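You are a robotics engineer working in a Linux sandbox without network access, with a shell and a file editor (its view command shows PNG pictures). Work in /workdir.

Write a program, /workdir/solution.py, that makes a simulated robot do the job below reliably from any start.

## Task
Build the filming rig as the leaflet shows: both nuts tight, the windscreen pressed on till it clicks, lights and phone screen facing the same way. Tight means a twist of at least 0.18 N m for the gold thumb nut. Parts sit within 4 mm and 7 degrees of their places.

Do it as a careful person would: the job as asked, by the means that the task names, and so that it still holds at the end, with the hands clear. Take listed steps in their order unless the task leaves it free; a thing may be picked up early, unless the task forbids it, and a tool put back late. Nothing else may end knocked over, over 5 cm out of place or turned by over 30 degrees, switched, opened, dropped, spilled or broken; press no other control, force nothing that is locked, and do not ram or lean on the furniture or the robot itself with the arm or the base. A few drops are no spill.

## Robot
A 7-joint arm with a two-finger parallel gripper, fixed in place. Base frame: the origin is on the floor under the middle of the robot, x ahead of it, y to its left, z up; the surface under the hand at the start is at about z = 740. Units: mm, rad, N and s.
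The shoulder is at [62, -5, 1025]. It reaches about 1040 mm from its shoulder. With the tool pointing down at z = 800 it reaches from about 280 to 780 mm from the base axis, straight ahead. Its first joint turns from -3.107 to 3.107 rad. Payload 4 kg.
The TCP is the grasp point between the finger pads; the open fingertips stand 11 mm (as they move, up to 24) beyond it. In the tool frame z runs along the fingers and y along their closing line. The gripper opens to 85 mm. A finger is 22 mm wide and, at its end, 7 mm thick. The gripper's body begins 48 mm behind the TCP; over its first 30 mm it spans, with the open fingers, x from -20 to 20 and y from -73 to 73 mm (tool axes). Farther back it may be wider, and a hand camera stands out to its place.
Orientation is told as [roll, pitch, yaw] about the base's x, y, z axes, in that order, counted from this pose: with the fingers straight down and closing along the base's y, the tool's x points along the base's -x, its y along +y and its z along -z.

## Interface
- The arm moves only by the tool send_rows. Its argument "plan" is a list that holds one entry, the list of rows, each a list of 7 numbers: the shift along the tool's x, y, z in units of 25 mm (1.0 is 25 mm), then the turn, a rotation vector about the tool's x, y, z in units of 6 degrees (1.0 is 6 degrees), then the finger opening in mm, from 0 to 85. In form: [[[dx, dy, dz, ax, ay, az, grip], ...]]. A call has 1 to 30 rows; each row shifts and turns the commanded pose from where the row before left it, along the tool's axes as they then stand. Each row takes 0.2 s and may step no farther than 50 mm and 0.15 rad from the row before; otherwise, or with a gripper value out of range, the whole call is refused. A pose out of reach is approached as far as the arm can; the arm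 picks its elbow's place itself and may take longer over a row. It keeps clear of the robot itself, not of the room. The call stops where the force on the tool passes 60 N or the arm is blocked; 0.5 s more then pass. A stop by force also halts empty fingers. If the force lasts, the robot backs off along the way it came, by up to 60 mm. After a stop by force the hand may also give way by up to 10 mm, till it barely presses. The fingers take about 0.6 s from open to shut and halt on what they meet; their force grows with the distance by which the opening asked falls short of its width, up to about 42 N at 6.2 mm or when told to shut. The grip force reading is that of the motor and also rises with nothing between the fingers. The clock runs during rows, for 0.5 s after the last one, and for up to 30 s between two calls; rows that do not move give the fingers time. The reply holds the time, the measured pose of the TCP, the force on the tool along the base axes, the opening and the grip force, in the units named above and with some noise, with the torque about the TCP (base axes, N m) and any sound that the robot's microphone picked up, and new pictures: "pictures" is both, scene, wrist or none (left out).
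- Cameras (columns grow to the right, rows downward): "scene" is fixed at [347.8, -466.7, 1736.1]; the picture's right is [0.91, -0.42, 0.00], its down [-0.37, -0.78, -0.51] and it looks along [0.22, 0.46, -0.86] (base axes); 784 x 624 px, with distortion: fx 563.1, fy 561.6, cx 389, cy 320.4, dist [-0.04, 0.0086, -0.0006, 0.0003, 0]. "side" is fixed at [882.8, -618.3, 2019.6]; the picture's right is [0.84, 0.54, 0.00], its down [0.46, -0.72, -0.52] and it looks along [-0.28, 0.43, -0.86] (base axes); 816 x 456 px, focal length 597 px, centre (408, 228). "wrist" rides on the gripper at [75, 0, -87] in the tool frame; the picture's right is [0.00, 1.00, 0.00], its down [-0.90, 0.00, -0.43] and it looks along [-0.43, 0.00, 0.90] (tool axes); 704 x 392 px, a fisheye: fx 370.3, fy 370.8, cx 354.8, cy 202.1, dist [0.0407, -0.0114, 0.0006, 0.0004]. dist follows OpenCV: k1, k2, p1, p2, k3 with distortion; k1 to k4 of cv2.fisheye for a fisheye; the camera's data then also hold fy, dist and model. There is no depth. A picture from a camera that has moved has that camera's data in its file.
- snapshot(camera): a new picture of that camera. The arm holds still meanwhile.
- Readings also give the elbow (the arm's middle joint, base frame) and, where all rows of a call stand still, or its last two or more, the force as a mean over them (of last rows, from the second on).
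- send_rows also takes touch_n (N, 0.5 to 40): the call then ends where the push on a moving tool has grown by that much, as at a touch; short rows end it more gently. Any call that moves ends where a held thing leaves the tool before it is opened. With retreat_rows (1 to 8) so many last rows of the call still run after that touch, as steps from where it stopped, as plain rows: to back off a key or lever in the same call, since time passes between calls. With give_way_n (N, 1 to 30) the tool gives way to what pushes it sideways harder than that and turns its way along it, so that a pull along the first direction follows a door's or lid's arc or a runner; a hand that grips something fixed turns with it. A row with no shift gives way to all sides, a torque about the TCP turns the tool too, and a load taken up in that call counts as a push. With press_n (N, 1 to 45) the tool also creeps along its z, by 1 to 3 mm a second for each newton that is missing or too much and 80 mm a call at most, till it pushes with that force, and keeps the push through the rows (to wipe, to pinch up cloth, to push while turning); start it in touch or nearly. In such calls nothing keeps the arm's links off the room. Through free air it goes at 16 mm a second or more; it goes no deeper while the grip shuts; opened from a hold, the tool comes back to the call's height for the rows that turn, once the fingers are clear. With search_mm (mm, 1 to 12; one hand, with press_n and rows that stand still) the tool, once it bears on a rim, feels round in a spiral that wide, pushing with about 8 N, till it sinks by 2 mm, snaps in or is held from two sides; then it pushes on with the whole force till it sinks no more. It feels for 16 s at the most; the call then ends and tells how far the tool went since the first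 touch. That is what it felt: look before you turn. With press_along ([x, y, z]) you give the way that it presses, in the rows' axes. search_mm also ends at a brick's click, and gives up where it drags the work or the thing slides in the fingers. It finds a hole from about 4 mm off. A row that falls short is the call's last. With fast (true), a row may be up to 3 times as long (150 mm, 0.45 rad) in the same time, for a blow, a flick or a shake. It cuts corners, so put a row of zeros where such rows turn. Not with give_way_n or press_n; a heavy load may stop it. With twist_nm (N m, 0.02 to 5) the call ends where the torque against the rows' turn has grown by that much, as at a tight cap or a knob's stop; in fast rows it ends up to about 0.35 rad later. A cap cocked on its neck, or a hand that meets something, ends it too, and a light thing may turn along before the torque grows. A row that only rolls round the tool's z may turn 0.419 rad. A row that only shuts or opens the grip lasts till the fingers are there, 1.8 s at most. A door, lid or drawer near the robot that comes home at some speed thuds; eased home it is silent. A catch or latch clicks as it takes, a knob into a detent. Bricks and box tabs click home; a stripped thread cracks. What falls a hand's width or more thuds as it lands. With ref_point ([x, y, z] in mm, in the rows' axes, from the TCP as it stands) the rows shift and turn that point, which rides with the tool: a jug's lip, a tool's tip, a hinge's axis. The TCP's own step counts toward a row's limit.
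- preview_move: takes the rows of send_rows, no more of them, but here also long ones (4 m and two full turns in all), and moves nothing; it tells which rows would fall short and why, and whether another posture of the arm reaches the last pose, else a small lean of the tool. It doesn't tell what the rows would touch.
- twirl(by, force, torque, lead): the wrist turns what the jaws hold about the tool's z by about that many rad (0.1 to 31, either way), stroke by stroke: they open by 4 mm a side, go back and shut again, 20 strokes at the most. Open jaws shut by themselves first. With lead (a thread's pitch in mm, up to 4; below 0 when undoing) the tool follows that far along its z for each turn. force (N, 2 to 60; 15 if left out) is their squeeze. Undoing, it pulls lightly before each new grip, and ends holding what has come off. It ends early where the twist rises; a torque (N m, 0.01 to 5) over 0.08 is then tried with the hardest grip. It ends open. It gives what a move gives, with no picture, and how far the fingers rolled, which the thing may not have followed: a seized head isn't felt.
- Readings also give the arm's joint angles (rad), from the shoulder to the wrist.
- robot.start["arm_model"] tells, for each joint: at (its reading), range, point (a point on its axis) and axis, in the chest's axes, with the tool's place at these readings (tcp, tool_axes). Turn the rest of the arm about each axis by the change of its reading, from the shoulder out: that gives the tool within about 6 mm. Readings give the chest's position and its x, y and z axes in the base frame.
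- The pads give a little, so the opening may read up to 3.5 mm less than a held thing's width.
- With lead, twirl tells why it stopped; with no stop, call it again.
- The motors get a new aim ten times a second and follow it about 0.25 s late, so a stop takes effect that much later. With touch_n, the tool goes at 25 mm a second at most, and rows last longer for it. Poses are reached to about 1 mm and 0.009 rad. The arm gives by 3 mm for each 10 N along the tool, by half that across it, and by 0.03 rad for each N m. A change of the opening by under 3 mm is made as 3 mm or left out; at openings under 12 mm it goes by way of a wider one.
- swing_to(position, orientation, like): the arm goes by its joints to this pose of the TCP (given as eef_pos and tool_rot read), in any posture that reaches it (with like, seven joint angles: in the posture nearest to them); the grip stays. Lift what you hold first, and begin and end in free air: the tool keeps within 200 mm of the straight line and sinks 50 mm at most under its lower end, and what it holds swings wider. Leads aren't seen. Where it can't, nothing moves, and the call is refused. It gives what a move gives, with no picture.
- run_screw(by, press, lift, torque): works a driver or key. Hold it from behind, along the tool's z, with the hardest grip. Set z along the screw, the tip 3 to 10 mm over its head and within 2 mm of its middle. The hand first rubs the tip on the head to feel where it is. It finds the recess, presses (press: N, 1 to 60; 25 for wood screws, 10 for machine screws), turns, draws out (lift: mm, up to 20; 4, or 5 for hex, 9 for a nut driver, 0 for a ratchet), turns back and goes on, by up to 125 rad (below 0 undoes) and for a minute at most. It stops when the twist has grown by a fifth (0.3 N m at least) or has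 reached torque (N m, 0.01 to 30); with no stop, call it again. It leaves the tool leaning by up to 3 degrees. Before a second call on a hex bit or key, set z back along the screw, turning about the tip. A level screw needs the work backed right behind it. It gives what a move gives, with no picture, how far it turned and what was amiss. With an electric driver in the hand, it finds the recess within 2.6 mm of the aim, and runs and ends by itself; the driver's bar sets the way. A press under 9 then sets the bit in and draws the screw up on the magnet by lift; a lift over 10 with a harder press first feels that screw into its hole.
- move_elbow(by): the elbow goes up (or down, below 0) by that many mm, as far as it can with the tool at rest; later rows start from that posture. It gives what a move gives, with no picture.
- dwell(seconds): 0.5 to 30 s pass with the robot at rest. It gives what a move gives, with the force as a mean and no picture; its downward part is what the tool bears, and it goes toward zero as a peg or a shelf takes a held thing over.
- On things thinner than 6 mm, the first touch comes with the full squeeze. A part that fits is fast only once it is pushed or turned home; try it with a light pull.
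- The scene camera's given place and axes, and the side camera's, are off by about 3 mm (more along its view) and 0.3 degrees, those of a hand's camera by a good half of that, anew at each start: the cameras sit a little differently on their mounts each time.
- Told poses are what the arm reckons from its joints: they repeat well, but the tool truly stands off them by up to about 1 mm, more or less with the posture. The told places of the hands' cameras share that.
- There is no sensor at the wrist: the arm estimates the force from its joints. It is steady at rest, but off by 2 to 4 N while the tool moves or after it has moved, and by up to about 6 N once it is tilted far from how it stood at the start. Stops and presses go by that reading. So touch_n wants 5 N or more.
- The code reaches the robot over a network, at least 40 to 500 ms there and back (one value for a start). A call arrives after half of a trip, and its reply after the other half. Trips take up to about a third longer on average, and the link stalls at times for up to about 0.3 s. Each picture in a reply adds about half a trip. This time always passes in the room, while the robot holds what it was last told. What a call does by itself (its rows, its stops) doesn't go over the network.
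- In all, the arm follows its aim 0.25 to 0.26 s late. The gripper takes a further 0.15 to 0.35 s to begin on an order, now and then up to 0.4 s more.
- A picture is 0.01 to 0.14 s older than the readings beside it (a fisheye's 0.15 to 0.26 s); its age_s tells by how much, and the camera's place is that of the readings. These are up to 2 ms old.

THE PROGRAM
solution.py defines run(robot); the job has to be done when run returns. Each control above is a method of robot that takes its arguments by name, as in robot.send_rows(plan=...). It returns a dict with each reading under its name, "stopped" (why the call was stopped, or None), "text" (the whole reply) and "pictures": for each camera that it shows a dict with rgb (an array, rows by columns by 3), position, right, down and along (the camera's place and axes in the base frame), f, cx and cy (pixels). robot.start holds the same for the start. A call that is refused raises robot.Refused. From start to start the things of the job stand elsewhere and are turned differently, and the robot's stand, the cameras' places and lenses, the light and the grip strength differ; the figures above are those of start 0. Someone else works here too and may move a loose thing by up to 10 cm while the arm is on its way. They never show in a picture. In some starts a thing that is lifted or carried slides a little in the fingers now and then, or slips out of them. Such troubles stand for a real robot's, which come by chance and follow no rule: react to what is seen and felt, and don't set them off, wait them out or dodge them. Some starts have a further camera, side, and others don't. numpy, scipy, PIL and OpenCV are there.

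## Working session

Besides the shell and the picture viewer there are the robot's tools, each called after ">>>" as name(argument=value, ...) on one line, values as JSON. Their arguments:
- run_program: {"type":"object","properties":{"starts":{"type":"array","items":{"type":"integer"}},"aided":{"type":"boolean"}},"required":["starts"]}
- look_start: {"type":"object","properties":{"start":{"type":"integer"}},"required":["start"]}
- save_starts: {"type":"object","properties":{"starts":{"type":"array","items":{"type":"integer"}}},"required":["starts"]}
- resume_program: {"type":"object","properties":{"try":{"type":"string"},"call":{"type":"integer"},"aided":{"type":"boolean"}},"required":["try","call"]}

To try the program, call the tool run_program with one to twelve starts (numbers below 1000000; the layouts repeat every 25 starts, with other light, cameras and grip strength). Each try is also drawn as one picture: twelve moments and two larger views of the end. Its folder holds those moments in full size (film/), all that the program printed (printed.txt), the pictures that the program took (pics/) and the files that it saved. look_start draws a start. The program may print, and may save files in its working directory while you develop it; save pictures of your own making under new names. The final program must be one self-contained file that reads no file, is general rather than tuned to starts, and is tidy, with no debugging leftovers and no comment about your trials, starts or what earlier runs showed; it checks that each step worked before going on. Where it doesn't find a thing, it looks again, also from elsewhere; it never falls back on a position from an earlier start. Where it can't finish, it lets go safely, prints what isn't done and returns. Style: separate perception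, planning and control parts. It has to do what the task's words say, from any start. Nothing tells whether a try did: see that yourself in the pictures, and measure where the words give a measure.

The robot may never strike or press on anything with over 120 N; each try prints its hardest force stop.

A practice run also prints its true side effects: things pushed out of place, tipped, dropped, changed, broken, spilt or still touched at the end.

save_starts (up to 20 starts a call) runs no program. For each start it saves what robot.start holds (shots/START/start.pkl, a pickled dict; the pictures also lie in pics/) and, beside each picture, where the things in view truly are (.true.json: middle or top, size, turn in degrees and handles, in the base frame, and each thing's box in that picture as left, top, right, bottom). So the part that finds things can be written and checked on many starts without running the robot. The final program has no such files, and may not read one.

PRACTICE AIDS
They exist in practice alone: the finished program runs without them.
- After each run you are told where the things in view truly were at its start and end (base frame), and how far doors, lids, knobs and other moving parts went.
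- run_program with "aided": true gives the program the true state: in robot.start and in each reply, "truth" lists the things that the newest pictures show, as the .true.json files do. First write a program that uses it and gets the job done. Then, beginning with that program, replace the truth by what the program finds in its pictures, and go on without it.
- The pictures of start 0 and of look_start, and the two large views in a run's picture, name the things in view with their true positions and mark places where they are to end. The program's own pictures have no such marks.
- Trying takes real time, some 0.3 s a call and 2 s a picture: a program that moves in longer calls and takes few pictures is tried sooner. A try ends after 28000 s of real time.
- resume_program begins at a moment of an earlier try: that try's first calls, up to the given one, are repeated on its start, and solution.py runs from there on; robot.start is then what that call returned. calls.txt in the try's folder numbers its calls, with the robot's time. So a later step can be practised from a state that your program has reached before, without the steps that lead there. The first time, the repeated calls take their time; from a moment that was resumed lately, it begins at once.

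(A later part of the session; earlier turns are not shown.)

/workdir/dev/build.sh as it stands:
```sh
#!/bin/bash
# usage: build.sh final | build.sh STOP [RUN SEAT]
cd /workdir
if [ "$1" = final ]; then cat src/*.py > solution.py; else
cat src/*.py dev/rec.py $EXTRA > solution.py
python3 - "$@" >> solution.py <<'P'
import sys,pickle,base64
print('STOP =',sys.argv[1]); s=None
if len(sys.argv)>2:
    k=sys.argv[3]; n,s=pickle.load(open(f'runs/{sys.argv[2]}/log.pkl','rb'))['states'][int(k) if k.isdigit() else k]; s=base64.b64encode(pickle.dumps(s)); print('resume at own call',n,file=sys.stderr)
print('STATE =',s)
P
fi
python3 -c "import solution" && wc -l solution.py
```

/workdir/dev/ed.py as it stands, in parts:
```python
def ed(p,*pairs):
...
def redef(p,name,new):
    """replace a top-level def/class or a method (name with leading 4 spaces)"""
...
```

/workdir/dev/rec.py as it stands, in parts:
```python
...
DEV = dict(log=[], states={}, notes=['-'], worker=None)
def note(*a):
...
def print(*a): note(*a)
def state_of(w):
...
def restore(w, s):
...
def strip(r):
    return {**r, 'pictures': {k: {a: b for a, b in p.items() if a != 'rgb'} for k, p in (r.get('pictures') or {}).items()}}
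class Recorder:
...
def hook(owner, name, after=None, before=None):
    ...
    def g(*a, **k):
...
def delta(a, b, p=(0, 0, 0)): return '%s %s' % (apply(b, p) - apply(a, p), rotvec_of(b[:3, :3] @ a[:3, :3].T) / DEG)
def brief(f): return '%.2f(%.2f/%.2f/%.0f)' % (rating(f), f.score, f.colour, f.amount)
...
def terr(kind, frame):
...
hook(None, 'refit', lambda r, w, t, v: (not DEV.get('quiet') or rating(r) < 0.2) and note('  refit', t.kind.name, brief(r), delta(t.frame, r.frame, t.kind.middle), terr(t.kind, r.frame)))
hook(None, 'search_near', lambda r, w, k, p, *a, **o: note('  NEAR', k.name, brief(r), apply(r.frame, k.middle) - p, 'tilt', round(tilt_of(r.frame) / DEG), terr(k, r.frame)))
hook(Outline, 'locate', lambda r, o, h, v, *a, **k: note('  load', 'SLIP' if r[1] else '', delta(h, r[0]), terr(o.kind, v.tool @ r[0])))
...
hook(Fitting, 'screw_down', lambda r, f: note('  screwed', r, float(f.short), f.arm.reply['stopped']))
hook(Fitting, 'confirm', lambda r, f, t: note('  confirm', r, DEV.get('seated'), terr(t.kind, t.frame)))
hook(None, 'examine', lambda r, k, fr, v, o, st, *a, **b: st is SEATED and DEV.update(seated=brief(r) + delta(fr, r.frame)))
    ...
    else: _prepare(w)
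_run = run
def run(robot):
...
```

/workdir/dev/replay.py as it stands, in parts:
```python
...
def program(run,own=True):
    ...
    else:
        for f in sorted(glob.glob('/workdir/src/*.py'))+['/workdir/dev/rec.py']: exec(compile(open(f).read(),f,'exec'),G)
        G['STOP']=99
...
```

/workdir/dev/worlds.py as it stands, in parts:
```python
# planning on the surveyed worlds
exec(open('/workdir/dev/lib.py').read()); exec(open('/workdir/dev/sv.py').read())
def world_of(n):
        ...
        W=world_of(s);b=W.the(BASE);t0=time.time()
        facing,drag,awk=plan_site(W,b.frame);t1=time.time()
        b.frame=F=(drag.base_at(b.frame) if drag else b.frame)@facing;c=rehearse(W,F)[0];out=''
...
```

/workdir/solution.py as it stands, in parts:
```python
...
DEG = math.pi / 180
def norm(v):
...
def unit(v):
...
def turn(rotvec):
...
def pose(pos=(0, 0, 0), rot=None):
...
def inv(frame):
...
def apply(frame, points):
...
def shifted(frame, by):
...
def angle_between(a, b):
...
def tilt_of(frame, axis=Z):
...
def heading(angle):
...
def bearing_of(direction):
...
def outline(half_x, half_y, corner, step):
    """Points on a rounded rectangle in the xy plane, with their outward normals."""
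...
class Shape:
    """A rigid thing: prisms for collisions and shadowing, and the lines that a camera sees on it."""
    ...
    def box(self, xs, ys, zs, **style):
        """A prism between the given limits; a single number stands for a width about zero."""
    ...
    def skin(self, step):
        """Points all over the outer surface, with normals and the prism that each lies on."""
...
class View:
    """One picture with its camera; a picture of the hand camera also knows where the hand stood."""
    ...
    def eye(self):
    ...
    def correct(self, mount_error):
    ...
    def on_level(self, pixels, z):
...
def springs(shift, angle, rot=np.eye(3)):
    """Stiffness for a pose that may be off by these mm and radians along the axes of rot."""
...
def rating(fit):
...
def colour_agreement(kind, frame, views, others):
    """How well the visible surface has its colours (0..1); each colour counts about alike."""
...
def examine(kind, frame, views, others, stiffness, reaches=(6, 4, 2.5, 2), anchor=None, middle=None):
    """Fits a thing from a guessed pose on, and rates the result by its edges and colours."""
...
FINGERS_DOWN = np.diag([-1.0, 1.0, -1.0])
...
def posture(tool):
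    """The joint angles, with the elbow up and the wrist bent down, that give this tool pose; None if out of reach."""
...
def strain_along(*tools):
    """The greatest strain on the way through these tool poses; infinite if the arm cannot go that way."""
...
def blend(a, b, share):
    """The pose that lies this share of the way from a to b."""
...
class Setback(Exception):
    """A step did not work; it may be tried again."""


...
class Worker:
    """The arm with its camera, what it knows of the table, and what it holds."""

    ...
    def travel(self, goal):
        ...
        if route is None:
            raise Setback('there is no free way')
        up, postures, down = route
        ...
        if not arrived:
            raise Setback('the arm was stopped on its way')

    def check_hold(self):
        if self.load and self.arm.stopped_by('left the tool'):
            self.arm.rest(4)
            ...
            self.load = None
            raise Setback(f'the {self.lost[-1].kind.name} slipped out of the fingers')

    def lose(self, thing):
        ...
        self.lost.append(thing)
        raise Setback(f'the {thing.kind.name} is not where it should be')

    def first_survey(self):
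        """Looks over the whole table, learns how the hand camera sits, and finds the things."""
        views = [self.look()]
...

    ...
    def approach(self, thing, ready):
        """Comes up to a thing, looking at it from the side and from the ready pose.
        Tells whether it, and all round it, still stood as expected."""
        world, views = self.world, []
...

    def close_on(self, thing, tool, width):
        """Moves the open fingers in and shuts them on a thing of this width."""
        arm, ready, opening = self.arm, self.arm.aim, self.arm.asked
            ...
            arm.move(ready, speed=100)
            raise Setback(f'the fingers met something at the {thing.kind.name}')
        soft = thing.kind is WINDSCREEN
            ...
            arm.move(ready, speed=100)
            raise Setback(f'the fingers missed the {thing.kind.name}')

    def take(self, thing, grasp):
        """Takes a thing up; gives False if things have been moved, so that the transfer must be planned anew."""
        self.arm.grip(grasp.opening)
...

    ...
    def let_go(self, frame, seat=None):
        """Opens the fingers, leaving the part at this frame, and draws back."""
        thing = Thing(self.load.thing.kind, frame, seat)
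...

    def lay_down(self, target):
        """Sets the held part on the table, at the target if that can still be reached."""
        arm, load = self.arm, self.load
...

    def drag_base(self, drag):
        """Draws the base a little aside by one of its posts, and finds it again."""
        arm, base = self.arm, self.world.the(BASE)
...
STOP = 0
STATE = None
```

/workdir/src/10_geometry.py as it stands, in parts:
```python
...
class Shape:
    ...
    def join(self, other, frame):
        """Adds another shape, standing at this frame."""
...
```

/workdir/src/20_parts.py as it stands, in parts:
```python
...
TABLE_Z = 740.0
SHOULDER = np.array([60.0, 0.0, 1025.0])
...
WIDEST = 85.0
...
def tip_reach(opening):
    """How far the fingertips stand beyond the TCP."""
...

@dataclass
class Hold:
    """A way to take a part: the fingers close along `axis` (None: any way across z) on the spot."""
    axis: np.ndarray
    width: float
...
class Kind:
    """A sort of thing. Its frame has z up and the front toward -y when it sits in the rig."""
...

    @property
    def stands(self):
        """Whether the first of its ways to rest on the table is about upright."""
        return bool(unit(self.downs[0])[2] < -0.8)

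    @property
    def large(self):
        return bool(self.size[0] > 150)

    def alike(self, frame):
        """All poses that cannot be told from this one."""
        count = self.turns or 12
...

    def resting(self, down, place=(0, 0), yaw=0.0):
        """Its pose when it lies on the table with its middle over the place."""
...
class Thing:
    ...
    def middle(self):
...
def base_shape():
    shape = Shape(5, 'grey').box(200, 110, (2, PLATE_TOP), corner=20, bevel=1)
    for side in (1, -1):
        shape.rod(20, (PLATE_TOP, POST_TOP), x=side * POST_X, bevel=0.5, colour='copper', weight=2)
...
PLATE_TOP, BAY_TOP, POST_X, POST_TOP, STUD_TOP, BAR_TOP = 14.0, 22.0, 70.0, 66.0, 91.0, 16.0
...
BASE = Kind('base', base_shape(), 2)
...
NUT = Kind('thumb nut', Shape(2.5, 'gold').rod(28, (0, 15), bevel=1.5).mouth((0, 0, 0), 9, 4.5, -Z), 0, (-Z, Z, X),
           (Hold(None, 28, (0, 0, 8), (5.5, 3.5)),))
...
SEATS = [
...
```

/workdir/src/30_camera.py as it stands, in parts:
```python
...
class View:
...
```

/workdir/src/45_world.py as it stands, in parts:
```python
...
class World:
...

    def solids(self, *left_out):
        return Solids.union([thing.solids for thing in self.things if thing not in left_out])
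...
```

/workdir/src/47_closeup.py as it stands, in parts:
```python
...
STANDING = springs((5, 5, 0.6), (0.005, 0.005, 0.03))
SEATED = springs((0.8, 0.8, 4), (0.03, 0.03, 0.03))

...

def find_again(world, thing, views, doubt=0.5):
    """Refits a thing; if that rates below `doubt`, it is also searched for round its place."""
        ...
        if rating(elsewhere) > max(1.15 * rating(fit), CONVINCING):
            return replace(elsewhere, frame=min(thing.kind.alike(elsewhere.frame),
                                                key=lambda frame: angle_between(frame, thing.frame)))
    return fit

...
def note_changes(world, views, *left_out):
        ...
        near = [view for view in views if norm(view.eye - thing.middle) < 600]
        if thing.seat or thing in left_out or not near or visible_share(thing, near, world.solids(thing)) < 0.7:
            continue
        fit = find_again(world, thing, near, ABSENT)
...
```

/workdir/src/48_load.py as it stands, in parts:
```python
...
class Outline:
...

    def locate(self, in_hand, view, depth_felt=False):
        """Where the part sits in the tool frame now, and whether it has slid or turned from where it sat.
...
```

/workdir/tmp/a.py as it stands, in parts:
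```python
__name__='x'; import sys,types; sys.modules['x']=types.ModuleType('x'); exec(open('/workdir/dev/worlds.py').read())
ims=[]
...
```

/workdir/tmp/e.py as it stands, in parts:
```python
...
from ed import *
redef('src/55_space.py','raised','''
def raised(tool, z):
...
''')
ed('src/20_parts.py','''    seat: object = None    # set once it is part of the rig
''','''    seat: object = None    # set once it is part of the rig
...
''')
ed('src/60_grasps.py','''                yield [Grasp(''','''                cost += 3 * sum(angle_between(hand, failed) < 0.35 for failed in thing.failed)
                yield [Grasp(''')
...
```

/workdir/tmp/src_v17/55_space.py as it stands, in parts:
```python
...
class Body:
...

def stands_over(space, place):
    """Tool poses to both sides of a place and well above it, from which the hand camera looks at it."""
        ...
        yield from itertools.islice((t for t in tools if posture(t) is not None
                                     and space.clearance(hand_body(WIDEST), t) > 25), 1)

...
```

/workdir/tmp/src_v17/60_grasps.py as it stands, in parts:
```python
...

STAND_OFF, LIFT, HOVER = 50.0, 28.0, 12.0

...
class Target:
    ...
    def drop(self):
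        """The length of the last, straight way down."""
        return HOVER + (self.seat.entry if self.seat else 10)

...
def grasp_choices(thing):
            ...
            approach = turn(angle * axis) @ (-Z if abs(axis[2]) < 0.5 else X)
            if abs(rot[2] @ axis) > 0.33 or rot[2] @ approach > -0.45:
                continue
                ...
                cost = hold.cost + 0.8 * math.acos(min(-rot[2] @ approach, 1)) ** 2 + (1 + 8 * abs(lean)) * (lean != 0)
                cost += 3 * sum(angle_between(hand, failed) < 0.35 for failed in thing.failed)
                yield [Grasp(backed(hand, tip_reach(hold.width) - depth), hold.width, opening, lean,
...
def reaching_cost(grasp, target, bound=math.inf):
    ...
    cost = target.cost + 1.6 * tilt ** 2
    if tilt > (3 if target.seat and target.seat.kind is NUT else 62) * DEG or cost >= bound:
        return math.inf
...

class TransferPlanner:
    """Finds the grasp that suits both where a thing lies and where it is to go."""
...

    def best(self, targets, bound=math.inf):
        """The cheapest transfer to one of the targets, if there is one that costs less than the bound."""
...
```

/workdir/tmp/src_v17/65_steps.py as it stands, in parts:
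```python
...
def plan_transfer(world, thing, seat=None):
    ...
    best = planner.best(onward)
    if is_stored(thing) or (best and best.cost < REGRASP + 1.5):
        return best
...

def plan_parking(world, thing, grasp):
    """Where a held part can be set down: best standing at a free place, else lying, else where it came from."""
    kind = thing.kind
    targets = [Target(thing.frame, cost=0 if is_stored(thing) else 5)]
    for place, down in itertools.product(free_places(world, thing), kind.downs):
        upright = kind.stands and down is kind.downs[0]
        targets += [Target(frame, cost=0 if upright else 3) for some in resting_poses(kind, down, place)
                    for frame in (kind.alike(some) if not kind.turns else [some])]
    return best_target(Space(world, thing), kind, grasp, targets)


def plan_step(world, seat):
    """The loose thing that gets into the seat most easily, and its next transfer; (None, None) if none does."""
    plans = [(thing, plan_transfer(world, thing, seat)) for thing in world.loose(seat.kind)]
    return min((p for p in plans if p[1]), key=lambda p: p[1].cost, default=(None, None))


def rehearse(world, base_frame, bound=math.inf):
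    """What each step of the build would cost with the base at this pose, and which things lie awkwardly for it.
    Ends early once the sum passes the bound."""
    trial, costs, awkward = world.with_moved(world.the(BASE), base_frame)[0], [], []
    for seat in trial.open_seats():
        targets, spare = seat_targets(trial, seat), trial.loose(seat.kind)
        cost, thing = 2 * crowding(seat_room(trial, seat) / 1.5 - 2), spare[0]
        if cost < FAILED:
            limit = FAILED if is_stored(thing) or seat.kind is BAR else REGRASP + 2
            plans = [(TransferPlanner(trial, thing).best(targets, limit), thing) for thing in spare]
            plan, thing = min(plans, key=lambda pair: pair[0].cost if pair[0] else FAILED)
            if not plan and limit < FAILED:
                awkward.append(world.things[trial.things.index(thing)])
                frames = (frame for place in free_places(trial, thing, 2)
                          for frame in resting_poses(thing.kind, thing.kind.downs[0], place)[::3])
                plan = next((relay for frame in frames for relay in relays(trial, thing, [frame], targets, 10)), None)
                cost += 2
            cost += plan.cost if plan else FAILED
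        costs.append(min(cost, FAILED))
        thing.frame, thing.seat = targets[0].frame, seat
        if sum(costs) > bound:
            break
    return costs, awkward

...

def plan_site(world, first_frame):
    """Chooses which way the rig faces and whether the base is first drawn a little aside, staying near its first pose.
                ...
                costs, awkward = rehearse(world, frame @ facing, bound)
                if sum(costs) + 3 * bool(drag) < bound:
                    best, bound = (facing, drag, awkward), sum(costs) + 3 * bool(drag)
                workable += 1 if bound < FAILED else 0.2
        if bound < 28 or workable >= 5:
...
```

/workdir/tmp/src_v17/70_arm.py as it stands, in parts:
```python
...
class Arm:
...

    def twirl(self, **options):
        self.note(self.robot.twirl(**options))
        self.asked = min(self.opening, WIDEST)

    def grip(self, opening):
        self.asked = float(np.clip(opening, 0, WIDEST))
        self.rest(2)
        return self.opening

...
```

```bash
cd /workdir && export OMP_NUM_THREADS=1 OPENBLAS_NUM_THREADS=1; python3 - <<'P'
import sys; sys.path.insert(0,'dev')
from ed import *
ed('src/20_parts.py',"corner=20, bevel=1)\n","corner=20, bevel=1).box(160, 70, (0, 2), weight=0)\n")
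ed('src/45_world.py',"""    def solids(self, *left_out):""","""    def lacks_parts(self):
        return any(kind.holds or kind is BASE for kind in self.missing())

    def solids(self, *left_out):""")
ed('src/47_closeup.py',"SEATED = ","HOSTING = springs((1.5, 1.5, 0.5), (0.005, 0.005, 0.02))\nSEATED = ",
"def find_again(world, thing, views, doubt=0.5):","def find_again(world, thing, views, doubt=CERTAIN):",
"""            return replace(elsewhere, frame=min(thing.kind.alike(elsewhere.frame),
                                                key=lambda frame: angle_between(frame, thing.frame)))
""","""            return replace(elsewhere, frame=thing.kind.nearest_alike(elsewhere.frame, thing.frame))
""","""        if thing.seat or thing in left_out or not near or visible_share(thing, near, world.solids(thing)) < 0.7:
""","""        in_rig = thing.seat or (thing.kind is BASE and world.riders(thing))
        if in_rig or thing in left_out or not near or visible_share(thing, near, world.solids(thing)) < 0.7:
""")
open('src/47_closeup.py','a').write('''

def follow_rig(world, views):
    """Finds the base again, together with all that has been fitted to it."""
    base, shape = world.the(BASE), Shape(4)
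    parts = [base, *world.riders(base)]
    for part in parts:
        shape.join(part.kind.shape, inv(base.frame) @ part.frame)
    rig = Thing(Kind('rig', shape), base.frame)
    fit = find_again(World(world.table, [rig] + [t for t in world.things if t not in parts]), rig, views)
    if rating(fit) > PRESENT:
        world.move(base, BASE.nearest_alike(fit.frame, base.frame))


def fit_in_seat(world, thing, views):
    return examine(thing.kind, thing.frame, views, world.solids(thing), SEATED)


def fallen_parts(world, views):
    """The parts of the rig that are not seen in their seats, but lie near by."""
    def lies_near(thing):
        return rating(world.search_near(thing.kind, thing.middle, 250, views, thing, *world.riders(thing))) > CONVINCING

    return [thing for thing in world.things
            if thing.seat and rating(fit_in_seat(world, thing, views)) < PRESENT and lies_near(thing)]
''')
ed('src/20_parts.py',"""    def resting(self""","""    def nearest_alike(self, frame, other):
        return min(self.alike(frame), key=lambda alike: angle_between(alike, other))

    def resting(self""")
ed('src/48_load.py',"""    def locate(self""","""    def is_there(self, in_hand, view):
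        return colour_agreement(self.kind, in_hand, [self.in_tool_frame(view)], None) > 0.2

    def locate(self""")
ed('src/60_grasps.py',"50.0, 28.0, 12.0","50.0, 28.0, 18.0",
"HOVER + (self.seat.entry if self.seat else 10)","HOVER + (self.seat.entry if self.seat else 5)",
"""

@dataclass
class Transfer""","""
    @property
    def steepest(self):
        \"\"\"How far the hand may tilt: a nut is turned from above, and what cannot stand may need a level hand.\"\"\"
        if not self.seat:
            return 62 * DEG
        return (3 if self.seat.kind is NUT else 62 if self.seat.kind.stands else 92) * DEG


@dataclass
class Transfer""",
"if tilt > (3 if target.seat and target.seat.kind is NUT else 62) * DEG or cost","if tilt > target.steepest or cost",
"if abs(rot[2] @ axis) > 0.33 or","if abs(rot[2] @ axis) > 0.66 or",
"""                cost += 3 * sum(""","""                cost += 8 * max(abs(rot[2] @ axis) - 0.33, 0)
                cost += 3 * sum(""",
"""class TransferPlanner:""","""def still_fits(space, grasp, target):
    \"\"\"Whether a part that has slid in the fingers can go into its seat all the same.\"\"\"
    tool, off = shifted(target.frame @ grasp.hand, 3 * Z), grasp.hand[:3, 3]
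    if target.seat.kind is NUT and (norm(off[:2]) > 1.5 or off[2] - tip_reach(grasp.width) > 10):
        return False
    room = space.clearance(hand_body(round(grasp.release)), *(backed(tool, d) for d in (0, 25, STAND_OFF)), enough=-1)
    return reaching_cost(grasp, target) < math.inf and room >= -1


class TransferPlanner:""",
"""    def best(self, targets""","""    def can_take(self, bound=math.inf):
        return any(cost + self.pick_cost(grasp) < bound for cost, _, grasps in self.picks if cost < bound for grasp in grasps)

    def best(self, targets""")
ed('src/65_steps.py',"""    if is_stored(thing) or (best and best.cost < REGRASP + 1.5):""","""    if is_stored(thing) or (best and best.cost < REGRASP + 1.5) or not planner.can_take():""",
"def plan_site(world, first_frame):","def plan_site(world, first_frame, drag_cost):",
"""                if sum(costs) + 3 * bool(drag) < bound:
                    best, bound = (facing, drag, awkward), sum(costs) + 3 * bool(drag)
""","""                cost = sum(costs) + (drag_cost if drag else 0)
                if cost < bound:
                    best, bound = (facing, drag, awkward), cost
""")
redef('src/65_steps.py','plan_parking','''
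def plan_parking(world, thing, grasp):
    """Where a held part can be set down: best standing at a free place, else lying, else where it lay.
    What cannot stand may be left at a slant, from which it sinks onto its face."""
    kind = thing.kind
    targets = [] if is_stored(thing) else [Target(thing.frame, cost=5)]
    slants = (0,) if kind.stands else (0, 0.3, 0.6, 1.0, 1.6)
    for place, down, slant in itertools.product(free_places(world, thing), kind.downs, slants):
        cost = 0 if kind.stands and down is kind.downs[0] else 3 + 3 * slant
        targets += [Target(frame, cost=cost) for some in resting_poses(kind, unit(down) - slant * Z, place)
                    for frame in (kind.alike(some) if not kind.turns else [some])]
    return best_target(Space(world, thing), kind, grasp, targets)


def shoving_paths(world, thing, way, far):
    """Yields the tool poses with which the shut fingertips come down behind a thing and push it this way."""
    body, space, own = hand_body(0), Space(world, thing), Space(World(world.table, [thing]))
    outward = bearing_of(thing.middle - SHOULDER)
    leans = [np.zeros(3)] + [tilt * DEG * heading(outward + a * DEG - math.pi / 2)
                             for tilt in (25, 45, 57) for a in (0, 40, -40, 90, -90, 180)]
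    for lean, quarters in itertools.product(leans, range(4)):
        rot = turn(lean) @ turn((bearing_of(way) + quarters * math.pi / 2) * Z) @ FINGERS_DOWN
        at_middle = pose(thing.middle - tip_reach(0) * rot[:, 2], rot)
        at_middle[2, 3] = TABLE_Z + 1.8 - (body.points @ rot[2]).min()
        starts = (shifted(at_middle, -back * way) for back in range(10, round(thing.kind.radius) + 60, 5))
        start = next((tool for tool in starts if posture(tool) is not None and
                      own.clearance(body, *(shifted(tool, up * Z) for up in range(0, 61, 15)), enough=3) > 3), None)
        if start is not None:
            end = shifted(start, (far + 6) * way)
            path = [shifted(start, 60 * Z), start, end, shifted(end, 60 * Z - 10 * way)]
            tools = [blend(a, b, share) for a, b in zip(path, path[1:]) for share in np.linspace(0, 1, 7)]
            if strain_along(*path) < math.inf and space.clearance(body, *tools, enough=1) > 1:
                yield path


def plan_shove(world, thing):
    """How to push a thing that cannot be taken where it lies to a place where it can: the tool's poses, or None."""
    space, body = Space(world, thing), part_body(thing.kind).moved(shifted(thing.frame, 2 * Z))
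    need = min(space.clearance(body, np.eye(4), enough=-np.inf), 1) - 1.5
    inward = bearing_of(SHOULDER - thing.middle)
    bearings = sorted(np.arange(-180, 180, 15) * DEG, key=abs)
    for bound, far, bearing in itertools.product((3, 8), (50, 85, 120), bearings):
        way = heading(inward + bearing)
        end = shifted(thing.frame, far * way)
        if (world.inset(apply(end, thing.kind.skin)).min() > 30
                and space.clearance(body, *(pose(d * way) for d in range(10, far + 11, 10)), enough=need) >= need
                and TransferPlanner(*world.with_moved(thing, end)).can_take(bound)):
            path = next(shoving_paths(world, thing, way, far), None)
            if path:
                return path
    return None
''')
ed('src/55_space.py','''def stands_over(space, place):''','''def stands_over(space, body, place):''',"space.clearance(hand_body(WIDEST), t) > 25","space.clearance(body, t) > 25")
ed('src/70_arm.py',"""        self.rest(2)
        return self.opening""","""        self.rest(rows)
        return self.opening""","def grip(self, opening):","def grip(self, opening, rows=2):",
"""        self.asked = min(self.opening, WIDEST)
""","""        self.asked = min(self.opening, WIDEST)
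        return abs(self.reply.get('fingers rolled', 0))
""","""    def twirl(self, **options):
""","""    def twirl(self, **options):
        \"\"\"Turns what is between the fingers; gives the angle by which they rolled.\"\"\"
""")
P
cat > src/75_worker.py <<'P'


# =====================================================================================
# Control: looking, carrying, taking and setting down
# =====================================================================================

FOAM_SQUEEZE = 14.0


class Setback(Exception):
    """A step did not work; it may be tried again."""


@dataclass
class Load:
    thing: Thing           # keeps the pose at which it was taken
    taken: Grasp
    in_hand: np.ndarray    # the part's pose in the tool frame
    outline: Outline
    has_slid: bool = False

    @property
    def grasp(self):
        return replace(self.taken, hand=inv(self.in_hand))

    @property
    def solids(self):
        return self.thing.kind.shape.solids.moved(self.in_hand)


class Worker:
    """The arm with its camera, what it knows of the table, and what it holds."""

    def __init__(self, robot):
        self.arm, self.world = Arm(robot), World()
        scene = View(robot.start['pictures']['scene'])
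        self.bearing = bearing_of(scene.on_level(scene.middle[None], TABLE_Z)[0] - SHOULDER)
        self.mount_error = np.eye(4)
        self.load = None
        self.lost = []     # things that are not where they were last known to be

    # ----- moving about -----

    def body(self):
        if self.load:
            return laden_body(self.arm.opening, self.load.thing.kind, self.load.in_hand)
        return hand_body(round(min(self.arm.opening, WIDEST)))

    def try_travel(self, goal):
        """Takes the hand and its load through free space to the goal; gives False if there is no way."""
        arm, space, body = self.arm, Space(self.world), self.body()
        route = plan_route(space, body, arm.aim, goal)
        if route is None:
            return False
        up, postures, down = route
        arrived = (arm.move(*up) and (not postures or arm.swing(*postures, functools.partial(space.may_swing, body)))
                   and arm.move(*down))
        self.check_hold()
        if not arrived:
            raise Setback('the arm was stopped on its way')
        return True

    def travel(self, goal):
        if not self.try_travel(goal):
            raise Setback('there is no free way')

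    def set_fingers(self, opening):
        """Opens or shuts the empty hand, after rising as far as that takes room."""
        space, body, low = Space(self.world), hand_body(round(opening)), self.arm.aim
        if space.clearance(body, low) < 3:
            stands = (raised(low, low[2, 3] + up) for up in range(30, 300, 30))
            self.travel(next((stand for stand in stands if stand is not None and space.clearance(body, stand) > 3), low))
        self.arm.grip(opening)

    # ----- looking -----

    def look(self):
        picture = self.arm.picture()
        self.check_hold()
        view = View(picture, self.arm.tool, self.arm.opening, self.load and self.load.solids)
        view.correct(self.mount_error)
        return view

    def look_from(self, stands):
        """Views from those of the stands, well above the table, that the hand can get to."""
        views = []
        for stand in stands:
            if self.try_travel(stand):
                if not self.load and self.arm.asked < WIDEST:
                    self.set_fingers(WIDEST)
                views.append(self.look())
        return views or [self.look()]

    def look_over(self, place):
        return self.look_from(stands_over(Space(self.world), self.body() + hand_body(WIDEST), place))

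    def look_at_rig(self):
        views = self.look_over(apply(self.world.the(BASE).frame, POST_TOP * Z))
        follow_rig(self.world, views)
        return views

    def first_survey(self):
        """Looks over the whole table, learns how the hand camera sits, and finds the things."""
        views = [self.look()]
        for again in (False, True):
            openings = itertools.chain((60, 30), itertools.repeat(WIDEST))
            for stand, opening in zip(survey_stands(self.bearing, again), openings):
                if self.arm.swing(self.arm.joints, posture(stand)):
                    if opening != self.arm.asked:
                        self.arm.grip(opening)
                    views.append(self.look())
            self.world, self.mount_error = survey(views, self.bearing)
            if not self.world.missing():
                return
        if self.world.table is not None:
            self.world.find_missing(views, convincing=PRESENT)

    def review(self):
        """Looks over the whole table again, for what has been moved and for what is missing."""
        world, views = self.world, []
        for again in (False, True):
            views += self.look_from(survey_stands(self.bearing, again))
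            follow_rig(world, views)
            for thing in note_changes(world, views, world.the(BASE))[1]:
                world.strike_off(thing)
            world.find_missing(views, convincing=PRESENT if again else CONVINCING)
            if not world.missing():
                return

    def find_lost(self):
        """Looks for each lost thing round the place where it was lost."""
        world = self.world
        while self.lost:
            thing = self.lost.pop()
            views = self.look_over(np.append(thing.middle[:2], TABLE_Z))
            fit = world.search_stores(thing.kind, views)
            if rating(fit) < CERTAIN:
                fit = max(fit, world.search_near(thing.kind, thing.middle, 200, views), key=rating)
            if rating(fit) > CONVINCING:
                world.things.append(Thing(thing.kind, fit.frame))
            for other in note_changes(world, views, world.the(BASE))[1]:
                world.strike_off(other)

    def lose(self, thing):
        self.world.strike_off(thing)
        self.lost.append(thing)
        raise Setback(f'the {thing.kind.name} is not where it should be')

    # ----- taking and holding -----

    def approach(self, thing, ready):
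        """Comes up to a thing, looking at it from the side and from the ready pose.
        Tells whether it, and all round it, still stood as expected."""
        world, views = self.world, []
        for stand in vantages(Space(world), self.body(), ready, thing, world.solids(thing))[:1] + [ready]:
            self.travel(stand)
            views.append(self.look())
            if len(views) > 1 and any(thing in some for some in note_changes(world, views[-1:])):
                return False
            fit = find_again(world, thing, views)
            if rating(fit) < PRESENT:
                self.lose(thing)
            moved = displacement(thing, fit.frame) > 6
            world.move(thing, fit.frame)
            if moved or (len(views) == 1 and note_changes(world, views, thing)[0]):
                return False
        return True

    def close_on(self, thing, tool, width):
        """Moves the open fingers in and shuts them on a thing of this width."""
        arm, ready, opening = self.arm, self.arm.aim, self.arm.asked
        if not arm.move(backed(tool, STAND_OFF - 8), tool, speed=60, touch_n=14):
            arm.move(ready, speed=100)
            raise Setback(f'the fingers met something at the {thing.kind.name}')
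        if thing.kind is WINDSCREEN:
            arm.grip(width - FOAM_SQUEEZE, rows=5)
        elif not max(width - 3.6, 0.8) < arm.grip(0) < width + 3:
            arm.grip(opening)
            arm.move(ready, speed=100)
            raise Setback(f'the fingers missed the {thing.kind.name}')

    def take(self, thing, grasp):
        """Takes a thing up; gives False if things have been moved, so that the transfer must be planned anew."""
        self.set_fingers(grasp.opening)
        try:
            if not self.approach(thing, backed(grasp.tool_at(thing.kind, thing.frame), STAND_OFF)):
                return False
            tool = grasp.tool_at(thing.kind, thing.frame)
            self.close_on(thing, tool, grasp.width)
        except Setback:
            thing.failed += (grasp.hand,)
            raise
        self.world.strike_off(thing)
        load = self.load = Load(thing, grasp, inv(self.arm.tool) @ tool @ inv(grasp.hand), Outline(thing.kind))
        load.in_hand[1, 3] = inv(grasp.hand)[1, 3]
        load.in_hand = load.outline.learn(load.in_hand, self.look())
        self.arm.move_by(LIFT * Z, speed=50)
        self.check_hold()
        return True

    def note_slip(self):
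        self.lost.append(Thing(self.load.thing.kind, self.arm.tool @ self.load.in_hand))
        self.load = None
        raise Setback(f'the {self.lost[-1].kind.name} slipped out of the fingers')

    def check_hold(self):
        """The fingers' opening tells whether a part is still held; for foam, which gives way, it only confirms a slip."""
        arm, load = self.arm, self.load
        if load:
            least = 0 if load.thing.kind is WINDSCREEN else 0.9 * load.taken.width - 1.5
            if arm.stopped_by('left the tool'):
                arm.rest(4)
                least = max(least, arm.asked + 0.7)
            if arm.opening < least:
                self.note_slip()

    def look_at_load(self, depth_felt=False):
        """Gives a new view and the held part's pose in the tool frame; a slide in the fingers is taken note of."""
        view, load = self.look(), self.load
        if load.thing.kind is WINDSCREEN and not load.outline.is_there(load.in_hand, view):
            self.note_slip()
        in_hand, slid = load.outline.locate(load.in_hand, view, depth_felt)
        if slid:
            load.in_hand, load.has_slid = in_hand, True
            view.set_load(load.solids)
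        return view, in_hand

    # ----- setting down and pushing -----

    def let_go(self, frame, seat=None):
        """Opens the fingers, leaving the part at this frame, and draws back."""
        thing = Thing(self.load.thing.kind, frame, seat)
        self.arm.grip(self.load.taken.release)
        self.load = None
        self.world.things.append(thing)
        self.arm.move(backed(self.arm.tool, STAND_OFF), speed=100)
        return thing

    def lay_down(self, target=None):
        """Sets the held part on the table, at the target if that can still be reached."""
        arm, load, world = self.arm, self.load, self.world
        for _ in range(3):
            if not target or not best_target(Space(world), load.thing.kind, load.grasp, [target]):
                target = plan_parking(world, load.thing, load.grasp)
            if not target:
                break
            self.travel(shifted(target.frame @ inv(load.in_hand), target.drop * Z))
            view, in_hand = self.look_at_load()
            home = target.frame @ inv(in_hand)
            if not note_changes(world, [view])[0] and angle_between(home, arm.aim) < 0.1:
                arm.move(shifted(home, target.drop * Z), speed=60)
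                arm.lower(target.drop + 0.5)
                self.check_hold()
                thing = self.let_go(target.frame)
                if rating(refit(world, thing, [self.look()])) < PRESENT:
                    self.lose(thing)
                return
        self.set_down_by_touch()

    def set_down_by_touch(self):
        """Lowers the held part, however it sits in the fingers, onto a free place and lets go; it must be found anew."""
        arm, load = self.arm, self.load
        for place in free_places(self.world, load.thing):
            tool = pose(place, turn((bearing_of(place - SHOULDER) + math.pi) * Z) @ FINGERS_DOWN)
            if self.try_travel(shifted(tool, (self.body().points[:, 2].max() + 30) * Z)):
                break
        arm.lower(arm.aim[2, 3] - TABLE_Z)
        self.lose(self.let_go(arm.tool @ load.in_hand))

    def shove(self, thing, path):
        """Pushes a thing over the table with the shut fingertips, and finds it again."""
        arm, (ready, start, end, clear) = self.arm, path
        self.set_fingers(0)
        if self.approach(thing, ready):
            if arm.move(start, speed=60, touch_n=12):
                arm.move(end, speed=40, touch_n=18)
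            arm.move_by(clear[:3, 3] - end[:3, 3], speed=100)
            self.world.strike_off(thing)
            self.lost.append(thing)
            self.find_lost()

    def drag_base(self, drag):
        """Draws the base a little aside by one of its posts, and finds it again."""
        arm, base = self.arm, self.world.the(BASE)
        path = [inv(base.frame) @ tool for tool in drag_path(self.world, drag)]
        self.set_fingers(40)
        if self.approach(base, backed(base.frame @ path[0], STAND_OFF)):
            path = [base.frame @ hand for hand in path]
            self.close_on(base, path[0], 20)
            arm.glide([shifted(tool, 2.5 * Z) for tool in path] + path[-1:], speed=30)
            arm.grip(40)
            arm.move_by(STAND_OFF * Z)
            self.world.move(base, drag.base_at(base.frame))
            self.look_at_rig()
P
cat > src/80_fitting.py <<'P'


# =====================================================================================
# Control: fitting a part into its seat
# =====================================================================================

THREAD_PITCH, NUT_TORQUE, LEAST_NUT_ROLL = 1.25, 0.3, 20.0
GRIP_PUSH, FIRMEST_PUSH = 24.0, 52.0
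NUDGES = (0, 0, 1.5, -1.5, 0, 3, -3, 0, 5, -5)


class Fitting:
    """Brings the held part into its seat, makes it fast, and checks that it sits there."""

    def __init__(self, worker, target):
        self.worker, self.arm, self.world, self.load = worker, worker.arm, worker.world, worker.load
        self.seat, self.kind, self.host = target.seat, target.seat.kind, worker.world.the(target.seat.host)
        self.in_host = inv(self.host.frame) @ target.frame
        self.views = []
        self.home = None           # the tool's pose once the part is in its seat
        self.idle = None           # the force reading in free air
        self.depth_felt = False

    @property
    def target(self):
        return Target(self.host.frame @ self.in_host, self.seat)

    @property
    def short(self):
        """How far the held part still is above its place."""
        return self.arm.tool[2, 3] - self.home[2, 3]

    def run(self):
        self.insert()
        firm = self.screw_down() if self.kind is NUT else self.push_home()
        thing = self.worker.let_go(self.target.frame, self.seat)
        if not (self.looks_seated(thing) and firm):
            self.press_home(thing)

    def hover(self):
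        """The tool's pose just above the seat, for the way that the part now sits in the fingers."""
        if self.load.has_slid:
            space, frame = Space(self.world), self.target.frame
            targets = sorted(seat_targets(self.world, self.seat), key=lambda target: angle_between(target.frame, frame))
            target = next((target for target in targets if still_fits(space, self.load.grasp, target)), None)
            if not target:
                raise Setback(f'the {self.kind.name} sits badly in the fingers')
            self.in_host = inv(self.host.frame) @ target.frame
        return shifted(self.target.frame @ inv(self.load.in_hand), self.target.drop * Z)

    def look(self):
        """Looks at the held part and at the host that is to take it; tells whether the host is where it was."""
        view, in_hand = self.worker.look_at_load(self.depth_felt)
        self.views, self.depth_felt = self.views[-2:] + [view], False
        fit = examine(self.host.kind, self.host.frame, self.views, self.world.solids(self.host), HOSTING, (7, 4, 2.5, 2))
        if rating(fit) > ABSENT:
            self.world.move(self.host, fit.frame)
        self.home, self.idle = self.target.frame @ inv(in_hand), self.arm.force
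        return fit.score > 0.35

    def look_from_the_side(self):
        stands = vantages(Space(self.world), self.worker.body(), self.hover(), self.host, self.world.solids(self.host))
        self.worker.travel(stands[0] if stands else self.hover())
        self.views = []
        return self.look()

    def take_aim(self, attempt):
        if attempt in (4, 7) or (attempt == 0 and not self.look_from_the_side()):
            self.worker.look_at_rig()
            self.look_from_the_side()
        for _ in range(3):
            self.worker.travel(self.hover())
            self.look()
            hover = self.hover()
            if norm(hover[:3, 3] - self.arm.aim[:3, 3]) < 3 and angle_between(hover, self.arm.aim) < 0.05:
                return True
        return False

    def enter(self, nudge, feel_round):
        """Lowers the part onto its seat and pushes; tells whether it has gone in."""
        arm, entry = self.arm, self.seat.entry
        arm.move(shifted(self.home, self.target.drop * Z + nudge * unit(self.home[:3, 0] * (1, 1, 0))), speed=40)
        touched = arm.lower(self.target.drop + 6)
        self.worker.check_hold()
        if not touched:
            return False
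        if self.kind is NUT:
            return self.short < entry + 1
        inside = min(entry - 3.5, 0.6 * entry)
        if self.short > inside:
            arm.push(min(self.seat.push, 18), self.idle, self.home[2, 3] + 1)
        if self.short > inside and feel_round:
            arm.rest(3, press_n=15, search_mm=3, press_along=(-arm.tool[2, :3]).tolist())
            arm.aim = arm.tool
        self.worker.check_hold()
        return -5 < self.short < inside

    def insert(self):
        for attempt, nudge in enumerate(NUDGES):
            if self.take_aim(attempt):
                self.arm.sounds.clear()
                if self.enter(nudge, feel_round=attempt in (1, 4, 7)):
                    return
                early = self.short - self.seat.entry
                self.arm.move_by((HOVER + max(-early, 0)) * Z, speed=40)
                self.depth_felt = abs(early) < 1.5 or early > 0
                if early > 1.5:
                    self.load.in_hand = shifted(self.load.in_hand, -early * self.arm.tool[2, :3])
                    self.load.has_slid = True
        raise Setback(f'the {self.kind.name} did not go in')

    def push_home(self):
        """Pushes the part in as hard as the fingers hold it; tells whether that has brought it home."""
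        force = min(self.seat.push, GRIP_PUSH)
        felt = self.arm.push(force, self.idle, self.home[2, 3] - 3)
        if self.kind is WINDSCREEN:
            return self.has_clicked()
        return felt > force - 4 and abs(self.short) < 2 and not self.load.has_slid

    def has_clicked(self):
        return self.arm.heard('click', 'snap')

    def screw_down(self):
        """Turns the nut until it is tight. One that jams early, or never tightens, is taken off again."""
        arm, rolled = self.arm, 0.0
        for _ in range(6):
            rolled += arm.twirl(by=31, force=20, torque=NUT_TORQUE, lead=THREAD_PITCH)
            if arm.stopped_by('torque asked') and rolled > LEAST_NUT_ROLL:
                return True
        for _ in range(5):
            arm.twirl(by=-31, force=40, lead=-THREAD_PITCH)
            if arm.reply['stopped']:
                break
        arm.grip(0)
        self.worker.check_hold()
        if arm.move_by(self.target.drop * Z, speed=25, touch_n=8):
            raise Setback('the thumb nut did not run down its thread')
        return False

    def looks_seated(self, thing):
        fit = fit_in_seat(self.world, thing, [self.worker.look()])
        return fit.score > 0.42 and fit.amount > 15 and abs(fit.frame[2, 3] - thing.frame[2, 3]) < 2.5

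    def press_home(self, thing):
        """Presses on the part's top with the fingertips, which also tells by touch how it sits."""
        arm, opening = self.arm, 20 if self.kind is MOUNT else 0
        top = self.kind.skin[norm(self.kind.skin[:, :2]) < 17, 2].max()
        tools = [thing.frame @ pose((top + tip_reach(opening)) * Z, turn(yaw * Z) @ FINGERS_DOWN)
                 for yaw in np.arange(4) * math.pi / 2]
        space = Space(self.world, thing)
        self.home = min(tools, key=lambda tool: strain_along(shifted(tool, self.target.drop * Z), tool)
                        + crowding(space.clearance(hand_body(opening), tool)))
        self.worker.set_fingers(opening)
        for force in (self.seat.push, min(1.35 * self.seat.push, FIRMEST_PUSH)):
            self.worker.travel(shifted(self.home, self.target.drop * Z))
            arm.rest(3)
            idle = arm.force
            if arm.lower(self.target.drop + 7):
                arm.push(force, idle, self.home[2, 3] - (9 if self.kind is WINDSCREEN else 4))
            short = self.short
            arm.move(shifted(self.home, self.target.drop * Z), speed=100)
            if self.kind is WINDSCREEN and self.has_clicked() or self.kind is not WINDSCREEN and -4 < short < 2.5:
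                return
        if short > 3:
            thing.frame, thing.seat = shifted(thing.frame, short * Z), None
            raise Setback(f'the {self.kind.name} does not go home')
        if short < -4 and not self.looks_seated(thing):
            self.worker.lose(thing)
P
cat > src/90_job.py <<'P'


# =====================================================================================
# The job
# =====================================================================================

MOST_SETBACKS, MOST_TRIES = 16, 14


class Job:
    """Works through the leaflet, and recovers from what goes wrong on the way."""

    def __init__(self, robot):
        self.worker = Worker(robot)
        self.troubles = (Setback, robot.Refused)
        self.tries = dict.fromkeys(SEATS, 0)
        self.drags = 0
        self.first_base_frame = None

    @property
    def world(self):
        return self.worker.world

    def run(self):
        self.worker.first_survey()
        if not self.world.all(BASE):
            print('Not done: the base of the rig was not found, so nothing was built.')
            return
        self.first_base_frame = self.world.the(BASE).frame
        self.persist(self.make_room, 5)
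        self.persist(self.build, MOST_SETBACKS)
        self.withdraw()
        left = ', '.join(f'{seat.kind.name} (step {seat.panel})' for seat in self.world.open_seats())
        print(f'Not done: these parts are not fitted: {left}.' if left else 'The rig is built.')

    def persist(self, stage, most_setbacks):
        for count in range(most_setbacks):
            try:
                self.recover(after_setback=count > 0)
                stage()
                return
            except self.troubles as trouble:
                print(f'Setback: {trouble}.')

    def recover(self, after_setback):
        """Empties the hand, and makes sure of where things are."""
        worker = self.worker
        if worker.load:
            worker.lay_down()
        unexplained = after_setback and not worker.lost
        worker.find_lost()
        if unexplained or self.world.lacks_parts():
            worker.review()

    def make_room(self):
        """Settles which way the rig faces, and moves what would be in its way or hard to get at beside it."""
        base = self.world.the(BASE)
        while not self.world.lacks_parts():
            facing, drag, awkward = plan_site(self.world, self.first_base_frame, 3 * 4 ** self.drags)
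            if not drag:
                base.frame = base.frame @ facing
                for thing in awkward:
                    self.stand_aside(thing)
                return
            self.drags += 1
            self.worker.drag_base(drag)

    def stand_aside(self, thing):
        for _ in range(3):
            transfer = plan_transfer(self.world, thing)
            if not transfer or self.carry_out(thing, transfer):
                return

    def carry_out(self, thing, transfer):
        """Gives False if things have been moved, so that the transfer must be planned anew."""
        if not self.worker.take(thing, transfer.grasp):
            return False
        if transfer.target.seat:
            Fitting(self.worker, transfer.target).run()
        else:
            self.worker.lay_down(transfer.target)
        return True

    def build(self):
        while self.world.open_seats():
            panel = self.world.open_seats()[0].panel
            seats = [seat for seat in self.world.open_seats() if seat.panel == panel and self.tries[seat] < MOST_TRIES]
            if not seats:
                return
            self.advance(sorted(seats, key=lambda seat: self.tries[seat] // 5))
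        for thing in fallen_parts(self.world, self.worker.look_at_rig()):
            self.worker.lose(thing)

    def advance(self, seats):
        """Brings a part nearer to the first of these seats for which there is a way."""
        for seat in seats:
            thing, transfer = plan_step(self.world, seat)
            if transfer:
                self.tries[seat] += 1
                self.carry_out(thing, transfer)
                return
        for seat in seats:
            self.tries[seat] += 3
            for thing in self.world.loose(seat.kind):
                path = None if is_stored(thing) else plan_shove(self.world, thing)
                if path:
                    self.worker.shove(thing, path)
                    return
        raise Setback(f'no way was found to take the {seats[0].kind.name}')

    def withdraw(self):
        """Sets down what is still held, and takes the hand up clear of everything."""
        worker = self.worker
        if worker.load:
            with contextlib.suppress(*self.troubles):
                worker.set_down_by_touch()
        high = raised(worker.arm.aim, TABLE_Z + 330)
        if high is not None:
            with contextlib.suppress(*self.troubles):
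                worker.try_travel(high)


def run(robot):
    Job(robot).run()
P
python3 - <<'P'
import sys; sys.path.insert(0,'/workdir/dev')
from ed import *
s=open('/workdir/dev/rec.py').read()
a=s.index("hook(None, 'search_near'"); b=s.index("\n",a)
s=s[:a]+"hook(World, 'search_near', lambda r, w, k, p, *a, **o: note('  NEAR', k.name, brief(r), apply(r.frame, k.middle) - p, 'tilt', round(tilt_of(r.frame) / DEG), terr(k, r.frame)))"+s[b:]
a=s.index("hook(Fitting, 'confirm'"); b=s.index("_run = run")
s=s[:a]+'''hook(None, 'fit_in_seat', lambda r, w, t, v: note('  seated', t.kind.name, brief(r), delta(t.frame, r.frame), terr(t.kind, t.frame)))
hook(None, 'examine', lambda r, k, fr, v, o, st, *a, **b: st is HOSTING and note('  host', k.name, brief(r), delta(fr, r.frame, k.middle), terr(k, r.frame)))
hook(Fitting, 'press_home', lambda r, f, t: note('  PRESSED', f.arm.sounds))
hook(Arm, 'push', lambda r, a, f, i, fl: note('    push %d felt %.1f over floor %.1f' % (f, r, a.tool[2, 3] - fl)))
hook(Arm, 'twirl', lambda r, a, **k: note('    twirl', float(r), a.reply['stopped']))
hook(Worker, 'first_survey', lambda r, w: note('survey', [k.name for k in w.world.missing()]))
hook(Worker, 'shove', before=lambda w, t, p: note('SHOVE', t.kind.name, p[2][:3, 3] - p[1][:3, 3], round(tilt_of(p[1], -Z) / DEG)))
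hook(Worker, 'review', before=lambda w: note('REVIEW'))
hook(Worker, 'lay_down', before=lambda w, t=None: note('lay down' if t else 'PARK'))
def _save(j, seats):
    w, i = j.worker, SEATS.index(seats[0])
    DEV['states']['c%d' % (len(DEV['log']) - 1)] = (len(DEV['log']) - 1, state_of(w))
    DEV['states'].setdefault(i, (len(DEV['log']) - 1, state_of(w)))
    if i >= STOP: raise KeyboardInterrupt
    note('=== seat', i, seats[0].kind.name, 't', w.arm.reply['time'], 'cpu', _time.process_time())
hook(Job, 'advance', before=_save)
hook(Worker, '__init__', lambda r, w, *a: DEV.update(worker=w))
hook(Worker, 'take', before=lambda w, t, g: note('take', t.kind.name, 'cost', float(g.cost), 'w', g.width, 'tilt', round(tilt_of(g.tool_at(t.kind, t.frame), -Z) / DEG), 'up-tilt', round(tilt_of(g.hand, -Z) / DEG)))
hook(Worker, 'close_on', lambda r, w, *a: note('  width', w.arm.opening))
_survey, _room = Worker.first_survey, Job.make_room
Worker.first_survey = lambda w: restore(w, pickle.loads(base64.b64decode(STATE))) if STATE else _survey(w)
Job.make_room = lambda j: STATE or _room(j)
'''+s[b:]
open('/workdir/dev/rec.py','w').write(s)
ed('dev/worlds.py','plan_site(W,b.frame)','plan_site(W,b.frame,3)')
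P
dev/build.sh 99; python3 -m pyflakes solution.py 2>&1 | head
```

```text
2816 solution.py
python3.13: No module named pyflakes
```

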